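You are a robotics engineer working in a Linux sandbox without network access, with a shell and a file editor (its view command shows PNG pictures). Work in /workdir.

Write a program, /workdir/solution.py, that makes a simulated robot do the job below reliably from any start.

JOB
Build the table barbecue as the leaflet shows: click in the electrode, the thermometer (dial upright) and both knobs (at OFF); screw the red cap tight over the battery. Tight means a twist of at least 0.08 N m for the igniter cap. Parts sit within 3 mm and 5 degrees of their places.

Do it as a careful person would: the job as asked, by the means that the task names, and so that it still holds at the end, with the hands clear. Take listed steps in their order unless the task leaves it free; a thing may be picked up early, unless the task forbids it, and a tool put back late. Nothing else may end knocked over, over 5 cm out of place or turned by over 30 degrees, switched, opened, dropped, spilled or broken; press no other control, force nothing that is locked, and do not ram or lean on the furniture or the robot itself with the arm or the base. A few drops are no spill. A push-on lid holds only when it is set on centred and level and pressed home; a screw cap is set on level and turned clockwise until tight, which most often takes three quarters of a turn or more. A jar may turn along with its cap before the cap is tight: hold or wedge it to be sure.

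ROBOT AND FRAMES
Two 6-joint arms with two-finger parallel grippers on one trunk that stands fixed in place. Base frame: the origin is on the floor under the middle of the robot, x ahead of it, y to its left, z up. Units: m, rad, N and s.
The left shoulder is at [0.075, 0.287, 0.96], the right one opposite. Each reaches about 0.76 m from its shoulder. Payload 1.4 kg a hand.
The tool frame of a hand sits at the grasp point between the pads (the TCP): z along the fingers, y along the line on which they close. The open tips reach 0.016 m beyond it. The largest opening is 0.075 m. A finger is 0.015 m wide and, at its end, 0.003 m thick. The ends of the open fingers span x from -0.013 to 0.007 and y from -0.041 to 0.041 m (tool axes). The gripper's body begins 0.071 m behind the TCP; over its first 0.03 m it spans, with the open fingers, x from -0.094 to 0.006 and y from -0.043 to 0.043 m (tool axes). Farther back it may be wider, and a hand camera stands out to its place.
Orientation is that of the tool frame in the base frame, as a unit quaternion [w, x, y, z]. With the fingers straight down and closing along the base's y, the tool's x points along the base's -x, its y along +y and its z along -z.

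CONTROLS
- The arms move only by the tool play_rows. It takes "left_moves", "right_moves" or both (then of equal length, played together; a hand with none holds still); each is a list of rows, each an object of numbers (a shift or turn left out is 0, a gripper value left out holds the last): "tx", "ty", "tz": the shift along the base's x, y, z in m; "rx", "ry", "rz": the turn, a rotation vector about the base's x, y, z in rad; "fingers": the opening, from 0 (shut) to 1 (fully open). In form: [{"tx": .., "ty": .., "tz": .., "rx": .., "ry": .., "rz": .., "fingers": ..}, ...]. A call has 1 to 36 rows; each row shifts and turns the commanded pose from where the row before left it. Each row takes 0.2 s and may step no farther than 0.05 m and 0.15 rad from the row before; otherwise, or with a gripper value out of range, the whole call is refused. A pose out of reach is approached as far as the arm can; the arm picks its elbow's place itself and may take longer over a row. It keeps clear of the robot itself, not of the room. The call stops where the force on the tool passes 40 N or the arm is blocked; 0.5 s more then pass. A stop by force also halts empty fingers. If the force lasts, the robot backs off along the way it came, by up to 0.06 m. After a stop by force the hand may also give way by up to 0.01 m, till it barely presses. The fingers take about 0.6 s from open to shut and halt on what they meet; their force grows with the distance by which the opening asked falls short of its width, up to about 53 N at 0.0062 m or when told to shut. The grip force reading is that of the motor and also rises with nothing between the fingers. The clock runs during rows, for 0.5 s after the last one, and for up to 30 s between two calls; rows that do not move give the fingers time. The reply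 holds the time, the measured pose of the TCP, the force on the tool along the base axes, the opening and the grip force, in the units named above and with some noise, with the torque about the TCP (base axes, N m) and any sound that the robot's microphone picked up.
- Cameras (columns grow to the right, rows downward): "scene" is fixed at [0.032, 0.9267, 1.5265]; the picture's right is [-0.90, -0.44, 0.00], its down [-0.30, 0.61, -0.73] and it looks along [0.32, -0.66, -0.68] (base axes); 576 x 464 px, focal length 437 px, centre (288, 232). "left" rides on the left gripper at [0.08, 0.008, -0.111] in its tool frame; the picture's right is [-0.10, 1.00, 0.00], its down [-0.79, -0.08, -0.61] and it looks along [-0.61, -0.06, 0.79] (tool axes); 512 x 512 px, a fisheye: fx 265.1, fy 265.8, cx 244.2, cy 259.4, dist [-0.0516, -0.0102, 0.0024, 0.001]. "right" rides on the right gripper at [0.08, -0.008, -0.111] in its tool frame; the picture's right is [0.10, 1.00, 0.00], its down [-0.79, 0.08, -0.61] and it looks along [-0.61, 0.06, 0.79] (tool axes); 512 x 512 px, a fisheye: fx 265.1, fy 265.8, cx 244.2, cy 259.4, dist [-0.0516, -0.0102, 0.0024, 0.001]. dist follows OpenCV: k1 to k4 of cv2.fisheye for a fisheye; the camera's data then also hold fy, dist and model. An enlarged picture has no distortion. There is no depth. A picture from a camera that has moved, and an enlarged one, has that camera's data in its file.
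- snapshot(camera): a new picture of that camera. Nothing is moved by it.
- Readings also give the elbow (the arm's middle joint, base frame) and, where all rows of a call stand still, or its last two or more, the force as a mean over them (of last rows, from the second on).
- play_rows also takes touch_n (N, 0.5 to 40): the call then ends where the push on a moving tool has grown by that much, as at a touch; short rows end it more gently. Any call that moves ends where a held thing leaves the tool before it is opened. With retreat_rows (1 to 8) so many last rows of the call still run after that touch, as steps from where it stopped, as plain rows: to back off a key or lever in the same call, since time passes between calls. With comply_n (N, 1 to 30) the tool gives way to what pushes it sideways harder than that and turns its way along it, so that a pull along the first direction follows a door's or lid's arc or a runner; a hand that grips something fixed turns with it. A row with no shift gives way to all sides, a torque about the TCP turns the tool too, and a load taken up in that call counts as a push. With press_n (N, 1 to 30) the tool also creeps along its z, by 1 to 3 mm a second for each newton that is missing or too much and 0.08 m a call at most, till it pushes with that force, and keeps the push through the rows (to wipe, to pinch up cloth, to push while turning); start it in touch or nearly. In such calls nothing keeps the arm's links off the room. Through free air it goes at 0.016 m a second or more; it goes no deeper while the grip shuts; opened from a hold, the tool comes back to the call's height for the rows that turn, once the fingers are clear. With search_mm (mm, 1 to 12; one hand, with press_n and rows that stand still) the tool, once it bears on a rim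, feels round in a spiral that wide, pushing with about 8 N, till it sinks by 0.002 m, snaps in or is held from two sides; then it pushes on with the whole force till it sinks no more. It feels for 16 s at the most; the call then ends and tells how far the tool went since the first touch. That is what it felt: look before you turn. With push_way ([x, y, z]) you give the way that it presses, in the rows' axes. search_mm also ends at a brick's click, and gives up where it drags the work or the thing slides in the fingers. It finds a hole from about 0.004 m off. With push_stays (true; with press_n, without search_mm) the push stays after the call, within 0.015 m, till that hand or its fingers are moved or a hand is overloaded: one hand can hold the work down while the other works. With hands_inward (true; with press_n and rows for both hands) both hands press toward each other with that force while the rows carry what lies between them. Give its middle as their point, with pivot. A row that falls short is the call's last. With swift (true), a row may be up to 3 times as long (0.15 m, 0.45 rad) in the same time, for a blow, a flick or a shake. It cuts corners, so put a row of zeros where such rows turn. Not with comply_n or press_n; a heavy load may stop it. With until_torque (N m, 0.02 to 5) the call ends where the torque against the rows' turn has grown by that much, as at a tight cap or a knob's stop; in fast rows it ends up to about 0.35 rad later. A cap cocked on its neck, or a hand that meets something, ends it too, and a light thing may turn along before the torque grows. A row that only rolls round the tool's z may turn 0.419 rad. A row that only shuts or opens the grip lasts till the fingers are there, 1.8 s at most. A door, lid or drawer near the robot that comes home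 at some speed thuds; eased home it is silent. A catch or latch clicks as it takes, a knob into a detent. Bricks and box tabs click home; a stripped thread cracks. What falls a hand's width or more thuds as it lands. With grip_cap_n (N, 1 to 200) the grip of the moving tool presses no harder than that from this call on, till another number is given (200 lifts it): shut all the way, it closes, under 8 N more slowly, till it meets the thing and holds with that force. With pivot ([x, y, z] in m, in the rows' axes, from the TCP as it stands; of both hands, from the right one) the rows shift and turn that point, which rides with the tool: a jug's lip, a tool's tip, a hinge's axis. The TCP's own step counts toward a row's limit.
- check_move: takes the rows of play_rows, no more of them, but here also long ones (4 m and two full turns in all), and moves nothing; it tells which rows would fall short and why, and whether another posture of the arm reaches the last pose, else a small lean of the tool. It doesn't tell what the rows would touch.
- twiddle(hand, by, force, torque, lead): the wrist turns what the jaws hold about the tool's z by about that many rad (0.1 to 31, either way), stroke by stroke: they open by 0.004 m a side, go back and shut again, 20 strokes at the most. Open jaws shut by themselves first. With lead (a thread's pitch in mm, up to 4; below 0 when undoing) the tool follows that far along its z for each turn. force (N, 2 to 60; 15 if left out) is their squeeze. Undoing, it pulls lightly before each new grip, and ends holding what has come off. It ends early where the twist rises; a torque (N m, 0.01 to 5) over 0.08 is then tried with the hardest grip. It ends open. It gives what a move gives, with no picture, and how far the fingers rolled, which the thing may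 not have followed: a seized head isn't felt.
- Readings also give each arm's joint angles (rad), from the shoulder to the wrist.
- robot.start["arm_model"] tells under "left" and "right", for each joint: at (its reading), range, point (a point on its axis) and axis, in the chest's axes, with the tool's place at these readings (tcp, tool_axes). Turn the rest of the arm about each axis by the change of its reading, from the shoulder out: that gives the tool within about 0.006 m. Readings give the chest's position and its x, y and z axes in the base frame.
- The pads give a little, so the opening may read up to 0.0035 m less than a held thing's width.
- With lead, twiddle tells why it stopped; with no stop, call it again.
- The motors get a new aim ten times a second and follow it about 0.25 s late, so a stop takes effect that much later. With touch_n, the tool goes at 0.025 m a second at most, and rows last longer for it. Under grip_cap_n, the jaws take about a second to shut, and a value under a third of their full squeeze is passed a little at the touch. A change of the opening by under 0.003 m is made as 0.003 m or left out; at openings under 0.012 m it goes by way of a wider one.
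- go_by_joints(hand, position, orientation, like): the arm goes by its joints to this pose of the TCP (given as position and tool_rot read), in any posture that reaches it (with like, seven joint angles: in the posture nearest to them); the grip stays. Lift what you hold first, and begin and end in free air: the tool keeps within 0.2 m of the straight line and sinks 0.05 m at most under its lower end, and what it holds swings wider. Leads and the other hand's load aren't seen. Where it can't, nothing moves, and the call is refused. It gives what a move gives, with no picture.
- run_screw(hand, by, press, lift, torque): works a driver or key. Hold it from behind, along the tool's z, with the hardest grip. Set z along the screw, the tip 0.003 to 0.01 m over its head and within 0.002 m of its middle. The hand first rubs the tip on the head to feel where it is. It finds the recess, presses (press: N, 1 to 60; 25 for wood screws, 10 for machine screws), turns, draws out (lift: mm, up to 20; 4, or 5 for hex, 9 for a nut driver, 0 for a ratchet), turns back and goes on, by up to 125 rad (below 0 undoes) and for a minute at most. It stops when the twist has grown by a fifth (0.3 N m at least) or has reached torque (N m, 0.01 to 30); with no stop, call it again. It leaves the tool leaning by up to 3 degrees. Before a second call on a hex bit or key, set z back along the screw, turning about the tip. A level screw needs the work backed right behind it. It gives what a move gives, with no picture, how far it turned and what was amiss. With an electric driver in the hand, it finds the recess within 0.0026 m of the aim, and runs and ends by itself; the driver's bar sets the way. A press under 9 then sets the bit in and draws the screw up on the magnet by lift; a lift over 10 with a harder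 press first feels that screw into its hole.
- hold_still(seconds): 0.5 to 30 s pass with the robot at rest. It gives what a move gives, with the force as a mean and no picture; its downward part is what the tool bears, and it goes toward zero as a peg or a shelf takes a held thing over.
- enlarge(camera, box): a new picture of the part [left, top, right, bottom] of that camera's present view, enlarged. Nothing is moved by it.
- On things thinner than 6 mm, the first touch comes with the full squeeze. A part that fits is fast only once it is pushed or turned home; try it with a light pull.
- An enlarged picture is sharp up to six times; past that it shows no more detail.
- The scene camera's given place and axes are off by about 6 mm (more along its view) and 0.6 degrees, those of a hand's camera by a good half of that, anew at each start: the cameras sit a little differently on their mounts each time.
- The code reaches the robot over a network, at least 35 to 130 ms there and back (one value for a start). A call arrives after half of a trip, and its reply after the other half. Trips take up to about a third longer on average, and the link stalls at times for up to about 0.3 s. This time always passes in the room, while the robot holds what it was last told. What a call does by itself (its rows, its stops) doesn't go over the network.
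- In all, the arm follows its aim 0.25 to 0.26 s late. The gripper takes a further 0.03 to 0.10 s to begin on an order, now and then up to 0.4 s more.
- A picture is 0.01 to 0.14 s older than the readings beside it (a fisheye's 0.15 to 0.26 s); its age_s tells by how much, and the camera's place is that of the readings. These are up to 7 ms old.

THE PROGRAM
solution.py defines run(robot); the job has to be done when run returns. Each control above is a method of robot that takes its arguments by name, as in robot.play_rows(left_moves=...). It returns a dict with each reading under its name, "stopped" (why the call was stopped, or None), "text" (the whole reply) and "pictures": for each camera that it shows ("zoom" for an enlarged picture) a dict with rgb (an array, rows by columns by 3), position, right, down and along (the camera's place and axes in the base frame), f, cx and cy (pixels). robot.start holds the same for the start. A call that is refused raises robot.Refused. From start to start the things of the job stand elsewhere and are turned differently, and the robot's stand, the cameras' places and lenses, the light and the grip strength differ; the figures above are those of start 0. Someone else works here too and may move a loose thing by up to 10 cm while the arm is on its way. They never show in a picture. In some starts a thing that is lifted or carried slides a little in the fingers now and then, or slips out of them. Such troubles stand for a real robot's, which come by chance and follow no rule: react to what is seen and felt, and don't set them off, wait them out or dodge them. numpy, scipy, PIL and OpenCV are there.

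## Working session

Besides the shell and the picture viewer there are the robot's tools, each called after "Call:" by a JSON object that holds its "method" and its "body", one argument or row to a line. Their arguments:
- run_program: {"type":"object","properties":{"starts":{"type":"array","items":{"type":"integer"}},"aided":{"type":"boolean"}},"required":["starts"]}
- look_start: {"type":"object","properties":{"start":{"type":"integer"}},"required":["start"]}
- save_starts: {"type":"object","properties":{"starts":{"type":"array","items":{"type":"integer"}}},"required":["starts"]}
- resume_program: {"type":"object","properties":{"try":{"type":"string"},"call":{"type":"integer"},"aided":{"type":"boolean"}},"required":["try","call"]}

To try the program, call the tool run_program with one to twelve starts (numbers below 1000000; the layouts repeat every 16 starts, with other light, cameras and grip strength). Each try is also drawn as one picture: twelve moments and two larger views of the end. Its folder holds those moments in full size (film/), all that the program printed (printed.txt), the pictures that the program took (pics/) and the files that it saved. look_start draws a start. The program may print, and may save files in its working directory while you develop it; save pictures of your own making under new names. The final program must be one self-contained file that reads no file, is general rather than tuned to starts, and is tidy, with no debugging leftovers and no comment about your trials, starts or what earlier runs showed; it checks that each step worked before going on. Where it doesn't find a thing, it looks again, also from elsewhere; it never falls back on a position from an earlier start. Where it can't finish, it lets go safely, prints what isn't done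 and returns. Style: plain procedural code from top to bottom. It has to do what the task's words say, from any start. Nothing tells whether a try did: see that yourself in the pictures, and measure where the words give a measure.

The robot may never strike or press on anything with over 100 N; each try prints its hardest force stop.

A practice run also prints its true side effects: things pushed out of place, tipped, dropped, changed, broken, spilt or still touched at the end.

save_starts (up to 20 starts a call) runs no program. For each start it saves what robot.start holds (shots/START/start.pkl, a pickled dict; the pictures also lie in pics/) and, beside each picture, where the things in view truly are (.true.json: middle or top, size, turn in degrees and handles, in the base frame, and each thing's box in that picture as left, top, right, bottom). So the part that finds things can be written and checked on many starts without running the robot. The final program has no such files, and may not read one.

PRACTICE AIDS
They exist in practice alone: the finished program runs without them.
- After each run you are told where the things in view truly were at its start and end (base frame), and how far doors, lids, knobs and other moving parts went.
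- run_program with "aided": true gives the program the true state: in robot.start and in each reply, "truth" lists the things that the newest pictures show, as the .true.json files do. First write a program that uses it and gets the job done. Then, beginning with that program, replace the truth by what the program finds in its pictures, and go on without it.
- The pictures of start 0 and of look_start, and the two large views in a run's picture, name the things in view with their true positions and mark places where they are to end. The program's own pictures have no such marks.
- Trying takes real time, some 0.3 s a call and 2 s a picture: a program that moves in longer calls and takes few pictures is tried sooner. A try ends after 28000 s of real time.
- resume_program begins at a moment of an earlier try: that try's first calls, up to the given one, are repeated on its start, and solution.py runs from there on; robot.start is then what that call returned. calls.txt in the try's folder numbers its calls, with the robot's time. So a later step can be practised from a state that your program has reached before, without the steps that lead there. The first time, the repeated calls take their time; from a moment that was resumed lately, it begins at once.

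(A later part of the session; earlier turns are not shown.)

```bash
cd /workdir && cat src/d_fit.py src/e_arm.py src/f_world.py
```

```text
# ---------------------------------------------------------------- fitting meshes to pictures


def project(lens, X):
    """Pixels of points that are given in the camera's axes."""
    if "dist" not in lens:
        return X[..., :2] / np.maximum(X[..., 2:], 1e-4) * lens["f"] + (lens["cx"], lens["cy"])
    r = np.hypot(X[..., 0], X[..., 1]) + 1e-12
    t = np.arctan2(r, X[..., 2])
    bent = t * np.polyval(list(lens["dist"])[::-1] + [1], t * t)
    return X[..., :2] * (bent / r)[..., None] * (lens["f"], lens["fy"]) + (lens["cx"], lens["cy"])


def rays(lens, pixels):
    """Unit directions, in the camera's axes, of these pixels."""
    v = (np.asarray(pixels, float) - (lens["cx"], lens["cy"])) / (lens["f"], lens.get("fy", lens["f"]))
    if "dist" not in lens:
        return unit(np.concatenate([v, np.ones_like(v[..., :1])], -1))
    bent = norm(v) + 1e-12
    t = bent
    for _ in range(8):
        t = bent / np.polyval(list(lens["dist"])[::-1] + [1], np.minimum(t * t, 2))
    return np.concatenate([v * (np.sin(t) / bent)[..., None], np.cos(t)[..., None]], -1)


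def in_picture(lens, pixels, border=4):
    height, width = lens["rgb"].shape[:2]
    inside = ((pixels > border) & (pixels < (width - border, height - border))).all(-1)
    if "dist" in lens:
        inside &= norm(pixels - (lens["cx"], lens["cy"])) < 1.0 * lens["f"] - border
    return inside


def sample(image, pixels):
    at = (pixels - 0.5).astype(np.float32)
    return cv2.remap(image, at[..., 0], at[..., 1], cv2.INTER_LINEAR, borderMode=cv2.BORDER_REPLICATE)


def first_hits(directions, bodies):
    """Distance, paint, normal and body number of what each ray meets first; bodies are (mesh, pose in the camera)."""
    count = len(directions)
    depth, paint, normal, body = np.full(count, 9.0), np.zeros(count, int), np.zeros((count, 3)), np.full(count, -1)
    d = directions.astype(np.float32)
    for number, (mesh, T) in enumerate(bodies):
        points = carry(T, mesh["points"])
        middle = (points.max(0) + points.min(0)) / 2
        ratio = norm(points - middle).max() / norm(middle)
        near = np.flatnonzero(d @ unit(middle) > (np.sqrt(1 - ratio ** 2) if ratio < 1 else -1))
        if not len(near):
            continue
        normals = mesh["normals"] @ T[:3, :3].T
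        corners = points[mesh["faces"]]
        offset = (normals * corners[:, 0]).sum(1)
        front = np.flatnonzero(offset < 0)
        corners = unit(corners[front])
        centre = unit(corners.sum(1))
        spread = (corners * centre[:, None]).sum(2).min(1)
        ray, face = np.nonzero(d[near] @ centre.T.astype(np.float32) > (spread - 1e-6).astype(np.float32))
        ray = near[ray]
        walls = np.cross(corners, np.roll(corners, -1, 1))
        inside = (np.einsum("ij,ikj->ik", directions[ray], walls[face]) <= 1e-12).all(1)
        ray, face = ray[inside], front[face[inside]]
        far = offset[face] / np.minimum((directions[ray] * normals[face]).sum(1), -1e-9)
        order = np.argsort(-far)
        order = order[far[order] < depth[ray[order]]]
        ray, face = ray[order], face[order]
        depth[ray], paint[ray], normal[ray], body[ray] = far[order], mesh["paint"][face], normals[face], number
    return depth, paint, normal, body


def edge_points(lens, mesh, T, others, spacing):
    """Points on the visible edges of a mesh at pose T in the camera, with the step in tone expected across them."""
    X = carry(T, mesh["points"])
    facing = ((mesh["normals"] @ T[:3, :3].T) * X[mesh["faces"][:, 0]]).sum(1) < 0
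    a, b, f, g = mesh["edges"].T
    edge = np.flatnonzero((facing[f] != facing[g]) | (mesh["marked"] & facing[f]))
    A, B = X[a[edge]], X[b[edge]]
    length = np.r_[0, np.cumsum(norm(unit(A) - unit(B)) * lens["f"])]
    at = np.arange(spacing / 2, length[-1], spacing)
    k = np.searchsorted(length, at) - 1
    share = (at - length[k]) / (length[k + 1] - length[k])
    P = A[k] + share[:, None] * (B[k] - A[k])
    pixel = project(lens, P)
    keep = in_picture(lens, pixel) & (P[:, 2] > 0.01)
    k, share, P, pixel = k[keep], share[keep], P[keep], pixel[keep]
    along = unit(project(lens, P + 1e-4 * unit(B[k] - A[k])) - pixel)
    across = along[:, ::-1] * (-1, 1)
    directions = np.vstack([unit(P), rays(lens, pixel - 1.2 * across), rays(lens, pixel + 1.2 * across)])
    depth, paint, normal, body = (np.split(v, 3) for v in first_hits(directions, [(mesh, T)] + others))
    far = norm(P)
    seen = depth[0] > far - 0.6 * MM
    for side in (1, 2):
        seen &= (body[side] <= 0) | (depth[side] > far - 3 * MM)
    seen &= (paint[1] != paint[2]) | ((normal[1] * normal[2]).sum(1) < 0.9) | (abs(depth[1] - depth[2]) > 3 * MM)
    step = PAINT_TONES[paint[2]] - PAINT_TONES[paint[1]]
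    step[:, 0] = np.sign(step[:, 0]) * np.maximum(abs(step[:, 0]) - 0.45, 0)
    runs = abs((B - A)[k][seen] @ T[:3, :3]).argmax(1)
    return dict(P=P[seen], pixel=pixel[seen], across=across[seen], step=step[seen], edge=edge[k][seen],
                share=share[seen], rarity=(np.bincount(runs)[runs] + 0.06 * len(runs)) ** -0.6)


def picture_tones(lens):
    if "tones" not in lens:
        lens["tones"] = tones(cv2.GaussianBlur(lens["rgb"].astype(np.float32), (0, 0), 0.7))
    return lens["tones"]


def nearby_edges(lens, points, reach, most):
    """Offsets (px) and strengths (0 to 1) of the picture's best edges across each point."""
    offsets = np.arange(-reach - 1.5, reach + 2)
    across = points["across"][:, None]
    line = points["pixel"][:, None] + offsets[None, :, None] * across
    profile = sum(sample(picture_tones(lens), line + k * across[..., ::-1] * (1, -1)) for k in (-2, 0, 2)) / 3
    slope = np.diff(profile, axis=1)
    size = norm(points["step"])
    signed = np.maximum((slope * unit(points["step"])[:, None]).sum(2), 0)
    answer = np.where(size[:, None] > 0.3, signed, norm(slope))
    left, mid, right = answer[:, :-2], answer[:, 1:-1], answer[:, 2:]
    peak = (mid > left) & (mid >= right) & in_picture(lens, line[:, 1:-2], 2)
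    place = np.arange(-reach, reach + 1) + 0.5 * (right - left) / np.maximum(2 * mid - left - right, 1e-6)
    faint = (0.016 + 0.045 * np.minimum(size, 1))[:, None]
    strength = peak * mid ** 2 / (mid ** 2 + faint ** 2) * (0.6 + 0.4 * mid / (mid.max(1, keepdims=True) + 1e-9))
    best = np.argsort(-strength, 1)[:, :most]
    return np.take_along_axis(place, best, 1), np.take_along_axis(strength, best, 1)


def pixel_motion(lens, points, C, origin):
    """How each point moves across its edge (px) for a step of the body about origin; C is the camera's pose."""
    P = points["P"]
    pull = np.stack([((project(lens, P + 1e-5 * e) - points["pixel"]) * points["across"]).sum(1)
                     for e in np.eye(3)], 1) / 1e-5 @ C[:3, :3].T
    return np.hstack([pull, np.cross(carry(C, P) - origin, pull)])


def coarse_search(J, place, strength, rarity):
    """The shift, in units of the prior, at which most points meet an edge: a narrowing random search."""
    pick = np.random.default_rng(0)
    if len(J) > 260:
        some = pick.choice(len(J), 260, replace=False, p=rarity / rarity.sum())
        J, place, strength = J[some], place[some], strength[some]
    span = int(abs(place[strength > 0]).max(initial=1)) + 4
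    grid = np.arange(-span, span + 0.5, 0.5)
    mean, root, best = np.zeros(J.shape[1]), np.eye(J.shape[1]), np.zeros(J.shape[1])
    for _ in range(7):
        width = max(1.2, 0.2 * np.median(norm(J @ root)))
        table = (strength[..., None] * np.exp(-0.5 * ((grid - place[..., None]) / width) ** 2)).max(1)
        tries = np.vstack([best, mean + pick.standard_normal((500, len(mean))) @ root.T])
        cell = np.clip(np.rint((tries @ J.T + span) * 2), 0, len(grid) - 1).astype(int)
        score = table[np.arange(len(J)), cell].mean(1) - 0.004 * (tries ** 2).sum(1)
        elite = tries[np.argsort(-score)[:30]]
        best, mean = elite[0], elite.mean(0)
        root = np.linalg.cholesky(1.3 * np.cov(elite.T).reshape(len(mean), -1) + 0.08 * root @ root.T)
    return best


def fit(lens, C, mesh, start, spread, others, rounds=4):
    """Fits a mesh to a picture taken from C, while others, given as (mesh, pose), may hide it.

    The columns of spread are the steps from start that are as likely as one standard deviation; all rounds but the
    last two search that far. The result holds the pose, the information that the picture gave about it, the share of
    edge points that found an edge and their number."""
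    back, T, z = inverse(C), start, np.zeros(spread.shape[1])
    others = [(other_mesh, back @ S) for other_mesh, S in others]
    result = dict(T=T, info=np.zeros((6, 6)), pull=np.zeros(6), score=0.0, count=0)
    for turn in range(rounds):
        wide = turn < rounds - 2
        scale = lens["f"] / norm((back @ T)[:3, 3])
        size = norm(np.ptp(mesh["points"], axis=0)) * scale
        grain = max(1, 0.12 * MM * scale + 0.0005 * size)
        points = edge_points(lens, mesh, back @ T, others, np.clip(size / (25 if wide else 50), 2, 9))
        if len(points["P"]) < 6:
            return dict(result, score=0.0, count=0)
        J = pixel_motion(lens, points, C, T[:3, 3]) / grain
        A = J @ spread
        reach = np.percentile(norm(A), 80) * (2.6 if turn == 0 else 1)
        place, strength = nearby_edges(lens, points, int(np.clip(reach * wide, 5, 50) * grain), 7 if wide else 4)
        place = place / grain
        weight = min(1.0, 120 / len(J)) / 0.7 ** 2
        dz = coarse_search(A * 0.4 ** turn, place, strength, points["rarity"]) * 0.4 ** turn if wide else 0 * z
        for width in (2.0, 1.5, 1.2, 1.0, 1.0, 1.0):
            miss = place - (A @ dz)[:, None]
            match = strength * np.exp(-0.5 * (miss / width) ** 2)
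            best = match.argmax(1)[:, None]
            w, aim = np.take_along_axis(match, best, 1)[:, 0], np.take_along_axis(place, best, 1)[:, 0]
            dz = np.linalg.solve(A.T * w @ A * weight + np.eye(len(z)), A.T @ (w * aim) * weight - z)
        z = z + dz
        T = nudge(start, spread @ z)
        result = dict(T=T, info=J.T * w @ J * weight, pull=J.T @ (w * (aim - A @ dz)) * weight,
                      score=np.average(w, weights=points["rarity"]), count=len(w))
    return result


# ---------------------------------------------------------------- the arms

HANDS = ("left", "right")
FRICTION = np.array([0.11, 0.27, 0.08, 0.5, 0.42, 0.45]) * DEG
ARMS = {hand: dict(errors=np.zeros(18), heading=np.zeros(6), flank=np.zeros(6), lag=np.zeros(6), friction=FRICTION)
        for hand in HANDS}
ZEROS, SAG, SLOP, FOOT = slice(0, 6), slice(6, 9), slice(9, 15), slice(15, 18)
SIDE = {"left": -1.0, "right": 1.0}
JOINT_LOW = np.array([-2.583, -1.536, 0.035, -1.536, 0.035, -2.059])
JOINT_HIGH = np.array([3.019, 2.059, 3.054, 1.536, 3.107, 2.059])
SHOULDER, UPPER_ARM, FOREARM, WRIST = 0.02, 0.264, np.array([-0.06, 0, 0.245]), 0.074
WRIST_TO_TCP = np.array([0.044, 0, 0.1663])
FOREARM_OUTLINE = [(-112, 35), (-112, 18), (-75, -8), (-40, -35), (0, -40), (-25, 90), (-30, 180), (-22, 245), (-60, 282),
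                   (-102, 262), (-104, 215), (-92, 175), (-92, 110), (-100, 60), (-112, 35)]
FOREARM_DOTS = MM * np.array([(x, y, z) for a, b in itertools.pairwise(np.array(FOREARM_OUTLINE))
                              for x, z in np.linspace(a, b, 1 + int(norm(a - b) / 22), False) for y in (-35, 0, 35)])


def other(hand):
    return HANDS[hand == "left"]


def arm_base(hand):
    return np.array([0.06, -0.3 * SIDE[hand], 0.96]) + ARMS[hand]["errors"][FOOT]


def arm_chain(hand, q):
    """A point on each joint's axis, the axes and the tool's pose."""
    s = SIDE[hand]
    R1 = rot_z(s * q[0])
    R4 = R1 @ rot_y(q[1] + q[2] + q[3])
    R5 = R4 @ rot_x(s * q[4])
    R = R5 @ rot_y(q[5]) @ [[1, 0, 0], [0, 0, s], [0, -s, 0]]
    points = np.cumsum([arm_base(hand), R1[:, 0] * SHOULDER, (R1 @ rot_y(q[1]))[:, 2] * UPPER_ARM,
                        R1 @ rot_y(q[1] + q[2]) @ FOREARM, R4[:, 2] * WRIST, np.zeros(3)], 0)
    axes = np.array([s * UP, R1[:, 1], R1[:, 1], R1[:, 1], s * R4[:, 0], R5[:, 1]])
    return points, axes, pose(R, points[5] + R @ WRIST_TO_TCP)


def forward(hand, q):
    return arm_chain(hand, q)[2]


def joint_motion(hand, q, point):
    """The step of a point of the tool (in the base frame) for a turn of each joint."""
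    points, axes, _ = arm_chain(hand, q)
    return np.vstack([np.cross(axes, point - points).T, axes.T])


def joints_for(hand, T):
    """Joint angles (elbow up) for one tool pose or a stack of them; NaN where the arm is too short."""
    s = SIDE[hand]
    R = T[..., :3, :3]
    w = T[..., :3, 3] - R @ WRIST_TO_TCP - arm_base(hand)
    swing = np.arctan2(w[..., 1], w[..., 0])
    c, n = np.cos(swing)[..., None], np.sin(swing)[..., None]
    outward, sideways = c * R[..., 0, :] + n * R[..., 1, :], c * R[..., 1, :] - n * R[..., 0, :]
    q5 = np.arccos(np.clip(s * sideways[..., 2], -1, 1))
    q6 = np.arctan2(s * sideways[..., 0], sideways[..., 1])
    pitch = np.arctan2(outward[..., 2], R[..., 2, 2]) % (2 * np.pi)
    r = np.hypot(w[..., 0], w[..., 1]) - SHOULDER - WRIST * np.sin(pitch)
    u = w[..., 2] - WRIST * np.cos(pitch)
    fore = norm(FOREARM)
    cosine = (r * r + u * u - UPPER_ARM ** 2 - fore ** 2) / (2 * UPPER_ARM * fore)
    bend = np.arccos(np.where(abs(cosine) < 1, cosine, np.nan))
    q2 = np.arctan2(r, u) - np.arctan2(fore * np.sin(bend), UPPER_ARM + fore * np.cos(bend))
    q3 = bend + np.arctan2(-FOREARM[0], FOREARM[2])
    return np.stack([s * swing, q2, q3, pitch - q2 - q3, q5, q6], -1)


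def forearm_points(hand, q):
    """Dots on the forearm and on the beak of its elbow, for one posture or a stack of them."""
    x, y, z = FOREARM_DOTS.T
    upper, fore, swing = q[..., 1:2], q[..., 1:2] + q[..., 2:3], SIDE[hand] * q[..., :1]
    out = SHOULDER + UPPER_ARM * np.sin(upper) + x * np.cos(fore) + z * np.sin(fore)
    up = UPPER_ARM * np.cos(upper) + z * np.cos(fore) - x * np.sin(fore)
    return arm_base(hand) + np.stack([out * np.cos(swing) - y * np.sin(swing), out * np.sin(swing) + y * np.cos(swing), up], -1)


def joint_room(q):
    """How far (rad) a posture is from the nearest joint stop and from a straight elbow."""
    room = np.minimum(np.minimum(q - JOINT_LOW, JOINT_HIGH - q).min(-1), (q[..., 2] - 0.5) / 2)
    return np.where(np.isnan(room), -1, room)


# ---------------------------------------------------------------- what is believed: one Kalman filter over all frames
#
# Every node has a parent, a pose T in it and six places in the filter. An arm has eighteen: the zero error of each
# joint, the sag of three of them under the arm's weight, the present play in each, and the shift of its foot.

NODES = {}
BELIEF = {"cov": np.zeros((0, 0))}
ZERO_ERROR = np.array([0.5, 0.45, 0.6, 3.3, 1.7, 3.6]) * DEG
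PLAY = np.array([0.07, 0.1, 0.12, 0.15, 0.15, 0.2]) * DEG
BACKLASH = np.array([0.07, 0.06, 0.01, 0.02, 0.03, 0.02]) * DEG
GIVE = np.array([0.25, 0.05, 0, 0.1, 0, 0]) * DEG


def new_places(sigmas):
    old = len(BELIEF["cov"])
    BELIEF["cov"] = np.pad(BELIEF["cov"], (0, len(sigmas)))
    BELIEF["cov"][old:, old:] = np.diag(np.square(sigmas))
    return np.arange(old, old + len(sigmas))


def doubt(across, height, tilt, turn):
    """The spread of a pose, from mm and degrees."""
    return np.diag([across * MM, across * MM, height * MM, tilt * DEG, tilt * DEG, turn * DEG])


def set_node(name, parent, T, spread, **facts):
    """Enters a node, or gives it a new pose that owes nothing to its past."""
    node = NODES.setdefault(name, {})
    if "places" not in node:
        node["places"] = new_places(np.zeros(6))
    node.update(parent=parent, T=T, **facts)
    places = node["places"]
    BELIEF["cov"][places] = 0
    BELIEF["cov"][:, places] = 0
    loosen(name, spread)


def loosen(name, spread):
    places = NODES[name]["places"]
    BELIEF["cov"][np.ix_(places, places)] += spread @ spread.T


def note_pose(hand, read):
    """Enters the tool's pose as the motors tell it; what was learnt of the play in the joints fades as they move.

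    A link trails its motor by the backlash, and gives a little to the torque on it."""
    arm = ARMS[hand]
    q = joints_for(hand, shift(*arm["errors"][FOOT]) @ read)
    if np.isnan(q).any():
        q = arm["encoders"]
    moved = abs(q - arm.get("q", q))
    kept = np.exp(-moved.max() / 0.25 - moved / 0.08)
    play = arm["places"][SLOP]
    arm["errors"][SLOP] *= kept
    BELIEF["cov"][play] *= kept[:, None]
    BELIEF["cov"][:, play] *= kept
    BELIEF["cov"][play, play] += PLAY ** 2 * (1 - kept ** 2)
    arm["flank"] = np.clip(arm["flank"] + (q - arm.get("q", q)) / (0.1 * DEG), -1, 1)
    arm["twists"] = np.r_[arm["force"], arm["torque"]] @ joint_motion(hand, q, read[:3, 3])
    arm.update(q=q, lag=GIVE * arm["twists"] - BACKLASH * arm["flank"])


def note_readings(reply):
    for hand in HANDS:
        w, x, y, z = reply[hand + "_tool_rot"]
        ARMS[hand].update(read=pose(Rotation.from_quat([x, y, z, w]).as_matrix(), reply[hand + "_position"]),
                          encoders=np.delete(reply[hand + "_joint angles"], 2), gap=reply[hand + "_finger_gap"],
                          force=np.array(reply.get(hand + "_mean force", reply[hand + "_force"])),
                          torque=np.array(reply[hand + "_wrist_torque"]), squeeze=reply[hand + "_gripper_force"])
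        note_pose(hand, ARMS[hand]["read"])


def joint_errors(hand, q):
    """True less read joint angles at this posture, and their dependence on the arm's places in the filter."""
    points, axes, T = arm_chain(hand, q)
    weights = np.array([points[2], points[3], carry(T, [-0.04, 0, -0.13])])
    levers = np.cross(weights[None] - points[1:4, None], -UP) @ axes[1]
    sag = (levers * np.triu(np.ones((3, 3)))) @ [12, 10, 10] - [5, 4, 0]
    share = np.hstack([np.eye(6), np.eye(6)[:, 1:4] * sag, np.eye(6), np.zeros((6, 3))])
    return share @ ARMS[hand]["errors"] + ARMS[hand]["lag"], share


def true_joints(hand):
    return ARMS[hand]["q"] + joint_errors(hand, ARMS[hand]["q"])[0]


def lever(offset):
    """Carries a step over to a point that lies this far off."""
    L = np.eye(6)
    L[:3, 3:] = -skew(offset)
    return L


def both(R):
    return np.kron(np.eye(2), R)


def trace(name):
    """A node's pose in the base frame, and how it steps with each place of the filter."""
    J = np.zeros((6, len(BELIEF["cov"])))
    if name is None:
        return np.eye(4), J
    if name in ARMS:
        arm = ARMS[name]
        error, share = joint_errors(name, arm["q"])
        T = forward(name, arm["q"] + error)
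        J[:, arm["places"]] = joint_motion(name, arm["q"] + error, T[:3, 3]) @ share
        J[:3, arm["places"][FOOT]] = np.eye(3)
        return T, J
    node = NODES[name]
    P, J = trace(node["parent"])
    T = P @ node["T"]
    J = lever(T[:3, 3] - P[:3, 3]) @ J
    J[:, node["places"]] += both(P[:3, :3])
    return T, J


def where(name):
    if name in NODES:
        return where(NODES[name]["parent"]) @ NODES[name]["T"]
    return np.eye(4) if name is None else forward(name, true_joints(name))


def relative(name, base):
    """The pose of a node in the base frame, and how it steps against another node."""
    (T, J), (B, K) = trace(name), trace(base)
    return T, J - lever(T[:3, 3] - B[:3, 3]) @ K


def reparent(name, parent):
    node = NODES[name]
    T, H = relative(name, parent)
    back = inverse(where(parent))
    A = np.eye(len(BELIEF["cov"]))
    A[node["places"]] = both(back[:3, :3]) @ H
    BELIEF["cov"] = A @ BELIEF["cov"] @ A.T
    node.update(parent=parent, T=back @ T)


def root_of(cov):
    values, vectors = np.linalg.eigh(cov + np.eye(6) * 1e-12)
    return vectors * np.sqrt(np.maximum(values, 1e-12))


def apply_change(change):
    for node in NODES.values():
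        node["T"] = nudge(node["T"], change[node["places"]])
    for arm in ARMS.values():
        arm["errors"] += change[arm["places"]]


def absorb(name, base, found, info, pull=np.zeros(6)):
    """Takes in that a node stands at the pose found, if base stands where it is believed to, with this information."""
    P, before = BELIEF["cov"], where(base)
    total = np.zeros(len(P))
    for _ in range(3):
        T, H = relative(name, base)
        moved = where(base) @ inverse(before)
        turn = both(moved[:3, :3])
        now = turn @ info @ turn.T
        gain = P @ H.T @ np.linalg.inv(np.eye(6) + now @ H @ P @ H.T)
        change = gain @ (turn @ pull + now @ (step_to(T, moved @ found) + H @ total)) - total
        apply_change(change)
        total += change
    P = P - gain @ now @ H @ P
    BELIEF["cov"] = (P + P.T) / 2


def spread_against(name, base):
    H = relative(name, base)[1]
    return root_of(H @ BELIEF["cov"] @ H.T)


def take_fit(name, base, result, floor=doubt(0.2, 0.2, 0.15, 0.15)):
    """Absorbs a fit, but trusts it no further than the mesh is true."""
    damp = np.linalg.inv(np.eye(6) + result["info"] @ floor @ floor.T)
    absorb(name, base, result["T"], damp @ result["info"], damp @ result["pull"])


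def camera_pose(lens):
    axes = np.array([lens["right"], lens["down"], lens["along"]]).T
    return pose(Rotation.from_matrix(axes).as_matrix(), lens["position"])


def begin_belief(start):
    """Straight ahead of its shoulder a tool stands about where it is read, however far the joints are off."""
    for arm in ARMS.values():
        arm["places"] = new_places(np.r_[ZERO_ERROR, [0.1 * DEG] * 3, PLAY, [2.5 * MM] * 3])
    note_readings(start)
    for hand, arm in ARMS.items():
        ahead = arm_base(hand) + (0.32, 0, -0.06)
        motion = joint_motion(hand, joints_for(hand, pose(pointing(0), ahead)), ahead)
        A = np.eye(len(BELIEF["cov"]))
        A[np.ix_(arm["places"][FOOT], arm["places"][ZEROS])] = -motion[:3]
        BELIEF["cov"] = A @ BELIEF["cov"] @ A.T
        lens = start["pictures"][hand]
        arm.update(mount=inverse(arm["read"]) @ camera_pose(lens), lens=lens)
        set_node(hand + " camera", hand, arm["mount"], doubt(3.5, 3.5, 0.35, 0.35))
    set_node("table", None, shift(0, 0, 0.74), doubt(0, 5, 0, 0))


def things(*kinds):
    return [name for name, node in NODES.items() if "kind" in node and (not kinds or node["kind"] in kinds)]


def kind_of(name):
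    return KINDS[NODES[name]["kind"]]


def holder_of(name):
    return NODES[name]["parent"] if NODES[name]["parent"] in HANDS else None


def load_of(hand):
    return next((name for name in things() if holder_of(name) == hand), None)


def middle_of(name):
    return carry(where(name), (kind_of(name)["shell"]["low"] + kind_of(name)["shell"]["high"]) / 2)


def table_height():
    return NODES["table"]["T"][2, 3]
```

```bash
cd /workdir && cat src/g_motion.py src/h_sight.py
```

```text
# ---------------------------------------------------------------- moving an arm

RIG = {"heard": "", "surveyed": False}
SLAB = shell([block(0, 0, 2000, 2000, -500, 0, "table")], 9000)
TRUNK = shell([block(30, 0, 135, 440, 760, 858, "hand"), block(-55, 0, 45, 45, 840, 1600, "hand")]
              + [lathe([(66, 840), (66, 1000)], "hand", 60, y, sides=12) for y in (-300, 300)], 9000)
CUPBOARD = shell([block(-107, -841, 160, 350, 453, 1200, "green"), block(-192, -841, 35, 330, 437, 453, "white"),
                  block(-287, -841, 20, 60, 480, 650, "steel")], 9000)
UNKNOWN_ROOM = shell([block(830, -600, 500, 450, 1150, 2000, "table"), block(1000, 0, 550, 2000, 0, 2000, "table")], 9000)
TABLETOP = np.array([(x, y, 0) for x in (-0.497, 0.06) for y in (-0.5, 0.48)])
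UNSEEN = 0.11
PARKED = {"left": pose(pointing(0.8), (0.22, 0.48, 0.97)), "right": pose(pointing(-0.8), (0.23, -0.49, 0.89))}


class Trouble(Exception):
    """A step did not go as planned."""


def call(control, **arguments):
    try:
        reply = getattr(RIG["robot"], control)(**arguments)
    except RIG["robot"].Refused as refusal:
        raise Trouble(f"the robot refused a move: {refusal}")
    note_readings(reply)
    RIG["heard"] += " " + (reply.get("heard") or "")
    return reply


def row_of(step):
    return dict(zip(("tx", "ty", "tz", "rx", "ry", "rz"), np.asarray(step, float).tolist()))


def play(hand, rows, **options):
    """Plays rows, in as many calls as it takes, and tells why they were stopped, if they were."""
    for first in range(0, len(rows), 36):
        stopped = call("play_rows", **{hand + "_moves": rows[first:first + 36]}, **options)["stopped"]
        if stopped:
            ARMS[hand]["heading"] = np.zeros(6)
            return stopped
    return None


def set_fingers(hand, gap, squeeze=200, wait=1):
    play(hand, [{"fingers": float(np.clip(gap / WIDEST, 0, 1))}] + [{}] * wait, grip_cap_n=squeeze)


def drive(hand, path, pace=1.0, wait=1, gap=None, **options):
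    """Goes through these true joint angles; each joint is led by as much as its friction holds it back."""
    arm, commands = ARMS[hand], []
    heading, before = arm["heading"], arm["heading"]
    for k, q in enumerate(path):
        if k:
            ahead = path[min(k + 3, len(path) - 1)] - path[k - 1]
            heading = np.where(abs(ahead) > 0.3 * FRICTION, np.sign(ahead), heading)
        commands.append(forward(hand, q - joint_errors(hand, q)[0] + (heading - before) * arm["friction"]))
    arm["heading"] = heading
    rows, last = [], commands[0]
    for T, following in zip(commands[1:], commands[2:] + [None]):
        if following is None or row_share(step_to(last, following)) > pace:
            step = step_to(last, T)
            count = 1 + int(row_share(step) / pace)
            rows += [row_of(step / count)] * count
            last = T
    if gap is not None:
        rows[0] = dict(rows[0], fingers=min(gap / WIDEST, 1.0))
    return play(hand, rows + [{}] * wait, **options)


def row_share(step):
    return max(norm(step[:3]) / 0.045, norm(step[3:]) / 0.14)


def straight(hand, aim):
    """The joint angles along a straight line of the tool."""
    start = where(hand)
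    step = step_to(start, aim)
    path = joints_for(hand, np.array([nudge(start, step * t) for t in np.linspace(0, 1, 2 + int(4 * row_share(step)))]))
    if np.isnan(path).any():
        raise Trouble("out of reach")
    return path


def glide(hand, aim, pace=0.5, **options):
    return drive(hand, straight(hand, aim), pace, **options)


def offset_to(hand, aim, points):
    """The shift that takes the middle of these points of the tool to where the aim puts it."""
    return (carry(aim, points) - carry(where(hand), points)).mean(0)


def shove(hand, points, move, wrist=(0, 0, 0)):
    """A short move of these points of the tool by the three big joints, while the wrist's joints turn as given.

    What a joint falls short by when it turns back teaches its friction."""
    arm, q = ARMS[hand], true_joints(hand)
    J = joint_motion(hand, q, carry(where(hand), points).mean(0))[:3]
    step = np.r_[np.linalg.solve(J[:, :3], move - J[:, 3:] @ wrist), wrist]
    heading, before, force = arm["heading"], arm["encoders"] + arm["lag"], arm["force"]
    drive(hand, [q, q + step], 0.4, 2)
    if norm(arm["force"] - force) < 6:
        short = (step - arm["encoders"] - arm["lag"] + before) * arm["heading"] * (arm["heading"] * heading < 0)
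        arm["friction"] = np.clip(arm["friction"] + 0.2 * short, 0.2 * FRICTION, 3 * FRICTION)


def wrist_turns(hand, aim, lean, twist):
    """What the wrist's joints have to turn by, leaving out what is within this lean, or this twist about the vertical."""
    q = true_joints(hand)
    step = straight(hand, aim)[-1] - q
    left = np.r_[0, 0, 0, np.where(abs(step[3:5]) < lean * np.array([1, 0.6]), step[3:5], 0), 0]
    about_vertical = joint_motion(hand, q, aim[:3, 3])[5]
    if abs(about_vertical[5]) > 0.4:
        step[5] += about_vertical @ left / about_vertical[5]
    return (step - left)[3:] * (1, 1, abs(step[5]) > twist)


def home_in(hand, aim, points, tolerance, lean=2 * DEG, twist=1.5 * DEG, tries=6):
    """Small corrections until the tool is at the aim; tells whether it was there already. Height counts less."""
    for turn in range(tries):
        move, wrist = offset_to(hand, aim, points), wrist_turns(hand, aim, lean, twist)
        if norm(move * (1, 1, 0.35)) < tolerance and not wrist.any():
            return turn == 0
        shove(hand, points, move * np.interp(norm(move), (MM, 4 * MM), (0.7, 0.95)), 0.9 * wrist)
    return False


def lower(hand, aim, points, stride=0.0025):
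    """Goes down in short strides that also take out the drift, till it is at the aim or comes to rest on something.

    The wrist, which sticks most, is kept still over the first of them."""
    arm, stalls, behind, spent = ARMS[hand], 0, 0.0, np.zeros(2)
    free, start = arm["force"][2] + 3, offset_to(hand, aim, points)[2]
    while stalls < 2 and arm["force"][2] < free + 4:
        move = offset_to(hand, aim, points)
        if move[2] > -0.7 * MM:
            return
        down = min(stride, 0.5 * MM - move[2])
        aside = (np.clip(spent + 0.6 * move[:2], -3 * MM, 3 * MM) - spent) * (stalls == 0)
        spent += aside
        level = raised(aim, -move[2] - down)
        wrist = wrist_turns(hand, level, 3 * DEG, 2 * DEG)
        bend = (straight(hand, level)[-1] - true_joints(hand))[3]
        if not wrist[0] and bend * arm["heading"][3] > 0 and move[2] > start + 7 * MM:
            wrist[0] = np.clip(bend, -4.5 * down, 4.5 * down)
        shove(hand, points, np.r_[aside, -down], wrist)
        sunk = offset_to(hand, aim, points)[2] - move[2]
        stalls = stalls + 1 if sunk < 0.4 * down else 0
        behind = max(behind + down - sunk, 0) * (sunk < 0.8 * down)
        if not behind:
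            free = arm["force"][2]
    if behind > 2 * MM:
        shove(hand, points, (behind - 2 * MM) * UP)


def room_bodies():
    """The wall that the leaflet's stand is backed against, and the cupboard that hangs on it."""
    if not things("stand"):
        return [(UNKNOWN_ROOM, np.eye(4))]
    return [(SLAB, where("stand") @ pose(rot_y(-np.pi / 2), (0.055, 0, 0))), (CUPBOARD, where("stand"))]


def within_table(points):
    """How far these points lie inside the edge of the table."""
    local = carry(inverse(where("stand")), points)[..., :2]
    return np.minimum(local - TABLETOP[0, :2], TABLETOP[-1, :2] - local).min(-1)


def obstacles(*apart):
    """All that stands in the room, but for these things and what the hands carry."""
    bodies = [(kind_of(name)["shell"], where(name)) for name in things() if name not in apart and not holder_of(name)]
    return bodies + room_bodies() + [(TRUNK, np.eye(4))] + [(SLAB, raised(where("table"), UNSEEN))] * (not RIG["surveyed"])


def hand_body(hand):
    return hand_at(ARMS[hand]["gap"])["shell"], where(hand)


def arm_dots(hand, postures):
    """Dots on the hand, on what it carries and round the wrist and the forearm, for each posture."""
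    dots = hand_at(ARMS[hand]["gap"])["shell"]["dots"][::2]
    load = load_of(hand)
    if load:
        held = kind_of(load)["shell"]["dots"]
        dots = np.vstack([dots, carry(NODES[load]["T"], held[::1 + len(held) // 300])])
    ball = unit(np.array(list(itertools.product((-1, 0, 1), repeat=3)), float))[::2]
    result = []
    for q in postures:
        points, axes, T = arm_chain(hand, q)
        motor = points[4] - np.outer((0.03, 0.055), axes[4]) * SIDE[hand]
        result.append(np.vstack([carry(T, dots), forearm_points(hand, q), (motor[:, None] + 0.033 * ball).reshape(-1, 3)]))
    return np.array(result)


def route(hand, goal, margin):
    """Joint angles along a free way to this posture: direct, or else from two random trees that grow together."""
    start = true_joints(hand)
    bodies = obstacles() + [(SLAB, where("table")), hand_body(other(hand))]
    reach = np.array([0.5, 0.5, 0.4, 0.25, 0.2, 0.15])
    ends = [(q, clearance(arm_dots(hand, [q]), bodies)[0]) for q in (start, goal)]

    def between(a, b):
        return np.linspace(a, b, 2 + int(norm((b - a) * reach) / 0.01))

    def free(postures, growth):
        needed = np.min([min(room * 0.75, room - MM) + growth * norm((postures - q) * reach) for q, room in ends], 0)
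        return (clearance(arm_dots(hand, postures), bodies, margin + MM) >= np.minimum(needed, margin)).all()

    def open_way(a, b, growth=0.15):
        """Near its ends a way may be as tight as they are."""
        postures = between(a, b)[1:]
        return all(free(postures[k::4], growth) for k in (2, 0, 1, 3) if k < len(postures))

    def over(q, height):
        """A posture with the tool at least this high, drawn in towards the shoulder if it has to be."""
        T = forward(hand, q)
        inward = unit((arm_base(hand) - T[:3, 3]) * (1, 1, 0))
        ups = joints_for(hand, np.array([shift(*inward * d) @ raised(T, max(height - T[2, 3], 0)) for d in np.arange(8) / 100]))
        return ups[np.argmax(np.minimum(arm_room(hand, ups), 0.06))]

    way = [start, goal] if open_way(start, goal) else None
    for height in table_height() + np.arange(0.06, 0.3, 0.02):
        a, b = over(start, height), over(goal, height)
        if not way and arm_room(hand, np.array([a, b])).min() > 0 and open_way(a, b):
            way = [start, a, b, goal] if open_way(start, a, 0.02) and open_way(b, goal, 0.02) else None
    pick = np.random.default_rng(0)
    trees = [[[start]], [[goal]]]
    for turn in range(500):
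        if way:
            break
        own, far = trees[turn % 2], trees[1 - turn % 2]
        towards = start + pick.random() * (goal - start) + pick.standard_normal(6) * 0.5 - (0, 0.3, 0, 0, 0, 0)
        branch = min(own, key=lambda chain: norm((chain[-1] - towards) * reach))
        step = towards - branch[-1]
        q = branch[-1] + step * min(1, pick.choice((0.02, 0.06, 0.15)) / norm(step * reach))
        if arm_room(hand, q) > 0.04 and open_way(branch[-1], q):
            own.append(branch + [q])
            facing = min(far, key=lambda chain: norm((chain[-1] - q) * reach))
            if open_way(q, facing[-1]):
                way = (own[-1] + facing[::-1])[::-1 if turn % 2 else 1]
    if not way:
        if margin < 0.01:
            raise Trouble("no free way")
        return route(hand, goal, margin * 0.6)
    legs, k = [], 0
    while k < len(way) - 1:
        last = next(j for j in range(len(way) - 1, k, -1) if j == k + 1 or open_way(way[k], way[j]))
        legs.append(between(way[k], way[last]))
        k = last
    return legs


def arm_room(hand, q):
    return joint_room(q - ARMS[hand]["errors"][ZEROS])


def travel(hand, aim, alone=True, gap=None):
    """Takes the tool to a pose in free air; the other arm first gets out of the way."""
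    if alone and norm(where(other(hand))[:3, 3] - PARKED[other(hand)][:3, 3]) > 0.04:
        travel(other(hand), PARKED[other(hand)], False)
    goal = joints_for(hand, aim)
    if arm_room(hand, goal) < 0:
        raise Trouble("out of reach")
    for leg in route(hand, goal, 0.02):
        if drive(hand, leg, 0.6 if load_of(hand) else 0.9, 1, gap):
            raise Trouble("the arm met something on its way")
    if row_share(step_to(where(hand), aim)) > 0.6:
        raise Trouble("the arm fell short")


# ---------------------------------------------------------------- looking at things that are known

GAZE = np.array([-0.17, 0, 0.985])
PLATE_MESH = solid([block(30, 0, 125, 430, 780, 840, "hand")])
LINK_MESH = solid([block(0, 0, 36, 36, -30, 290, "hand")])


def picture(hand, around=None):
    """A new picture of a hand's camera, enlarged about these points if any are given."""
    camera = hand + " camera"
    pixels = project(ARMS[hand]["lens"], carry(inverse(where(camera)), around if around is not None else np.zeros((1, 3))))
    middle, half = (pixels.max(0) + pixels.min(0)) / 2, max(np.ptp(pixels, axis=0).max() / 2 + 10, 45)
    if around is None or half > 150:
        lens = RIG["robot"].snapshot(camera=hand)["pictures"][hand]
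    else:
        box = np.r_[np.clip(middle - half, 0, 472), np.clip(middle + half, 40, 512)]
        lens = RIG["robot"].enlarge(camera=hand, box=[int(v) for v in box])["pictures"]["zoom"] | {"box": box}
    return dict(lens, hand=hand, q=ARMS[hand]["q"], gap=ARMS[hand]["gap"])


def in_the_way(*apart):
    """The meshes that may hide something, with their poses."""
    meshes = [(kind_of(name)["mesh"], where(name)) for name in things() if name not in apart] + [(PLATE_MESH, np.eye(4))]
    for hand in HANDS:
        q = true_joints(hand)
        joints, swing = arm_chain(hand, q)[0], rot_z(SIDE[hand] * q[0])
        meshes += [(hand_at(ARMS[hand]["gap"])["mesh"], where(hand)), (LINK_MESH, pose(swing @ rot_y(q[1]), joints[1])),
                   (LINK_MESH, pose(swing @ rot_y(q[1] + q[2]), joints[2]) @ shift(-0.06, 0, 0))]
    return meshes


def mesh_error(name, camera):
    """A mesh that is a little too large or too small is seen at a wrong distance."""
    return np.c_[doubt(0.15, 0.15, 0.15, 0.15), np.r_[0.012 * (middle_of(name) - where(camera)[:3, 3]), 0, 0, 0]]


def sight(name, lens, T, spread, tries, enough=0.58):
    """Fits a thing to a picture, from this pose and then from others about it, without changing the belief."""
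    C, facts, others = where(lens["hand"] + " camera"), kind_of(name), in_the_way(name)

    def better(result):
        return result if result["score"] > best["score"] + 0.005 and result["count"] > 0.6 * first["count"] else best

    best = first = fit(lens, C, facts["mesh"], T, spread, others)
    if tries == 1 or first["count"] < 40:
        return best
    for step in np.random.default_rng(0).standard_normal((tries - 1, 6)) @ spread.T:
        if best["score"] < enough:
            best = better(fit(lens, C, facts["mesh"], nudge(T, step), spread * 0.7, others))
    for _ in range(3):
        before = best
        for echo in facts["echoes"]:
            best = better(fit(lens, C, facts["mesh"], best["T"] @ echo, spread * 0.3, others, 2))
        if best is before:
            break
    return best


def observe(name, lens, boldness=1.0, tries=5, least=0.45):
    """Corrects the belief by a thing in a picture; None if too little of it is in view, else whether it was there.

    Only a clearly better fit shows that the thing has wandered; then what was known of its pose is given up."""
    camera, node = lens["hand"] + " camera", NODES[name]
    known, error = spread_against(name, camera), mesh_error(name, camera)
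    cov = known @ known.T + error @ error.T
    result, wandered = sight(name, lens, where(name), root_of(cov), 1), False
    if result["count"] < 40:
        return None
    if result["score"] < 0.66 or tries > 9:
        wander = both(where(node["parent"])[:3, :3]) @ node["wander"] * boldness
        wide = sight(name, lens, where(name), root_of(cov + wander @ wander.T), tries, 0.58 if tries < 10 else 1)
        step = step_to(where(name), wide["T"])
        far = step @ wide["info"] @ np.linalg.solve(np.eye(6) + cov @ wide["info"], step) > 20
        if wide["score"] > result["score"] + (0.06 if far else 0.01) and wide["count"] > 0.6 * result["count"]:
            result, wandered = wide, far
    if result["score"] < least:
        return False
    if wandered:
        loosen(name, node["wander"] * boldness)
    take_fit(name, camera, result, error)
    return True


def share_in_view(name, lens):
    """How much of a thing is in the picture and not behind something else."""
    back, dots = inverse(where(lens["hand"] + " camera")), kind_of(name)["shell"]["dots"]
    X = carry(back @ where(name), dots[::1 + len(dots) // 60])
    depth = first_hits(unit(X), [(mesh, back @ T) for mesh, T in in_the_way(name)])[0]
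    return np.mean(in_picture(lens, project(lens, X)) & (X[:, 2] > 0) & (depth > norm(X) - 5 * MM))


def take_bearings(lens):
    """Corrects the belief by the firebox; where that is not seen in its place, the arm's calibration is doubted.

    Tells whether it was there, or None if too little of it shows."""
    hand, camera = lens["hand"], lens["hand"] + " camera"
    share = share_in_view("firebox", lens) if things("firebox") else 0
    if share < 0.15:
        return None
    if calibrated(hand):
        seen = observe("firebox", lens)
        if seen or share < 0.35:
            return seen or None
    kept, places = BELIEF["cov"].copy(), ARMS[hand]["places"][ZEROS]
    BELIEF["cov"][places, places] += (0.3 * ZERO_ERROR) ** 2
    loosen(camera, doubt(1, 1, 0.2, 0.2))
    if observe("firebox", lens, tries=16, least=0.5):
        return True
    BELIEF["cov"] = kept
    return False if share > 0.35 else None


def calibrated(hand):
    return bool(norm(spread_against("table", hand + " camera")[3:5]).max() < DEG)


def corners_of(name):
    body = kind_of(name)["shell"]
    return carry(where(name), np.stack(np.meshgrid(*zip(body["low"], body["high"])), -1).reshape(-1, 3))


def find_own_fingers(hand, lens):
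    camera = hand + " camera"
    result = fit(lens, where(camera), solid(finger_pieces(ARMS[hand]["gap"])), where(hand),
                 spread_against(hand, camera), [(solid(WRIST_PIECES[:2]), where(hand))], 5)
    if result["score"] > 0.45:
        take_fit(hand, camera, result, doubt(0.3, 0.3, 0.3, 0.3))
    return result["score"]


def view_of(hand, point, turn=0.0, distances=(0.3, 0.26, 0.22, 0.34)):
    """A free pose of the tool from which its camera sees this point, as nearly from above as may be."""
    bodies = obstacles() + [(SLAB, raised(where("table"), 0.11))]
    heading = np.arctan2(*(point - arm_base(hand))[1::-1]) + turn
    for pitch, distance in itertools.product(np.arange(0, 1, 0.1), distances):
        R = pointing(heading, pitch)
        T = pose(R, point - R @ (ARMS[hand]["mount"][:3, 3] + distance * GAZE))
        q = joints_for(hand, T)
        if arm_room(hand, q) > 0.12 and clearance(arm_dots(hand, [q]), bodies, 0.04)[0] > 0.03:
            return T
    raise Trouble("no view of it")
```

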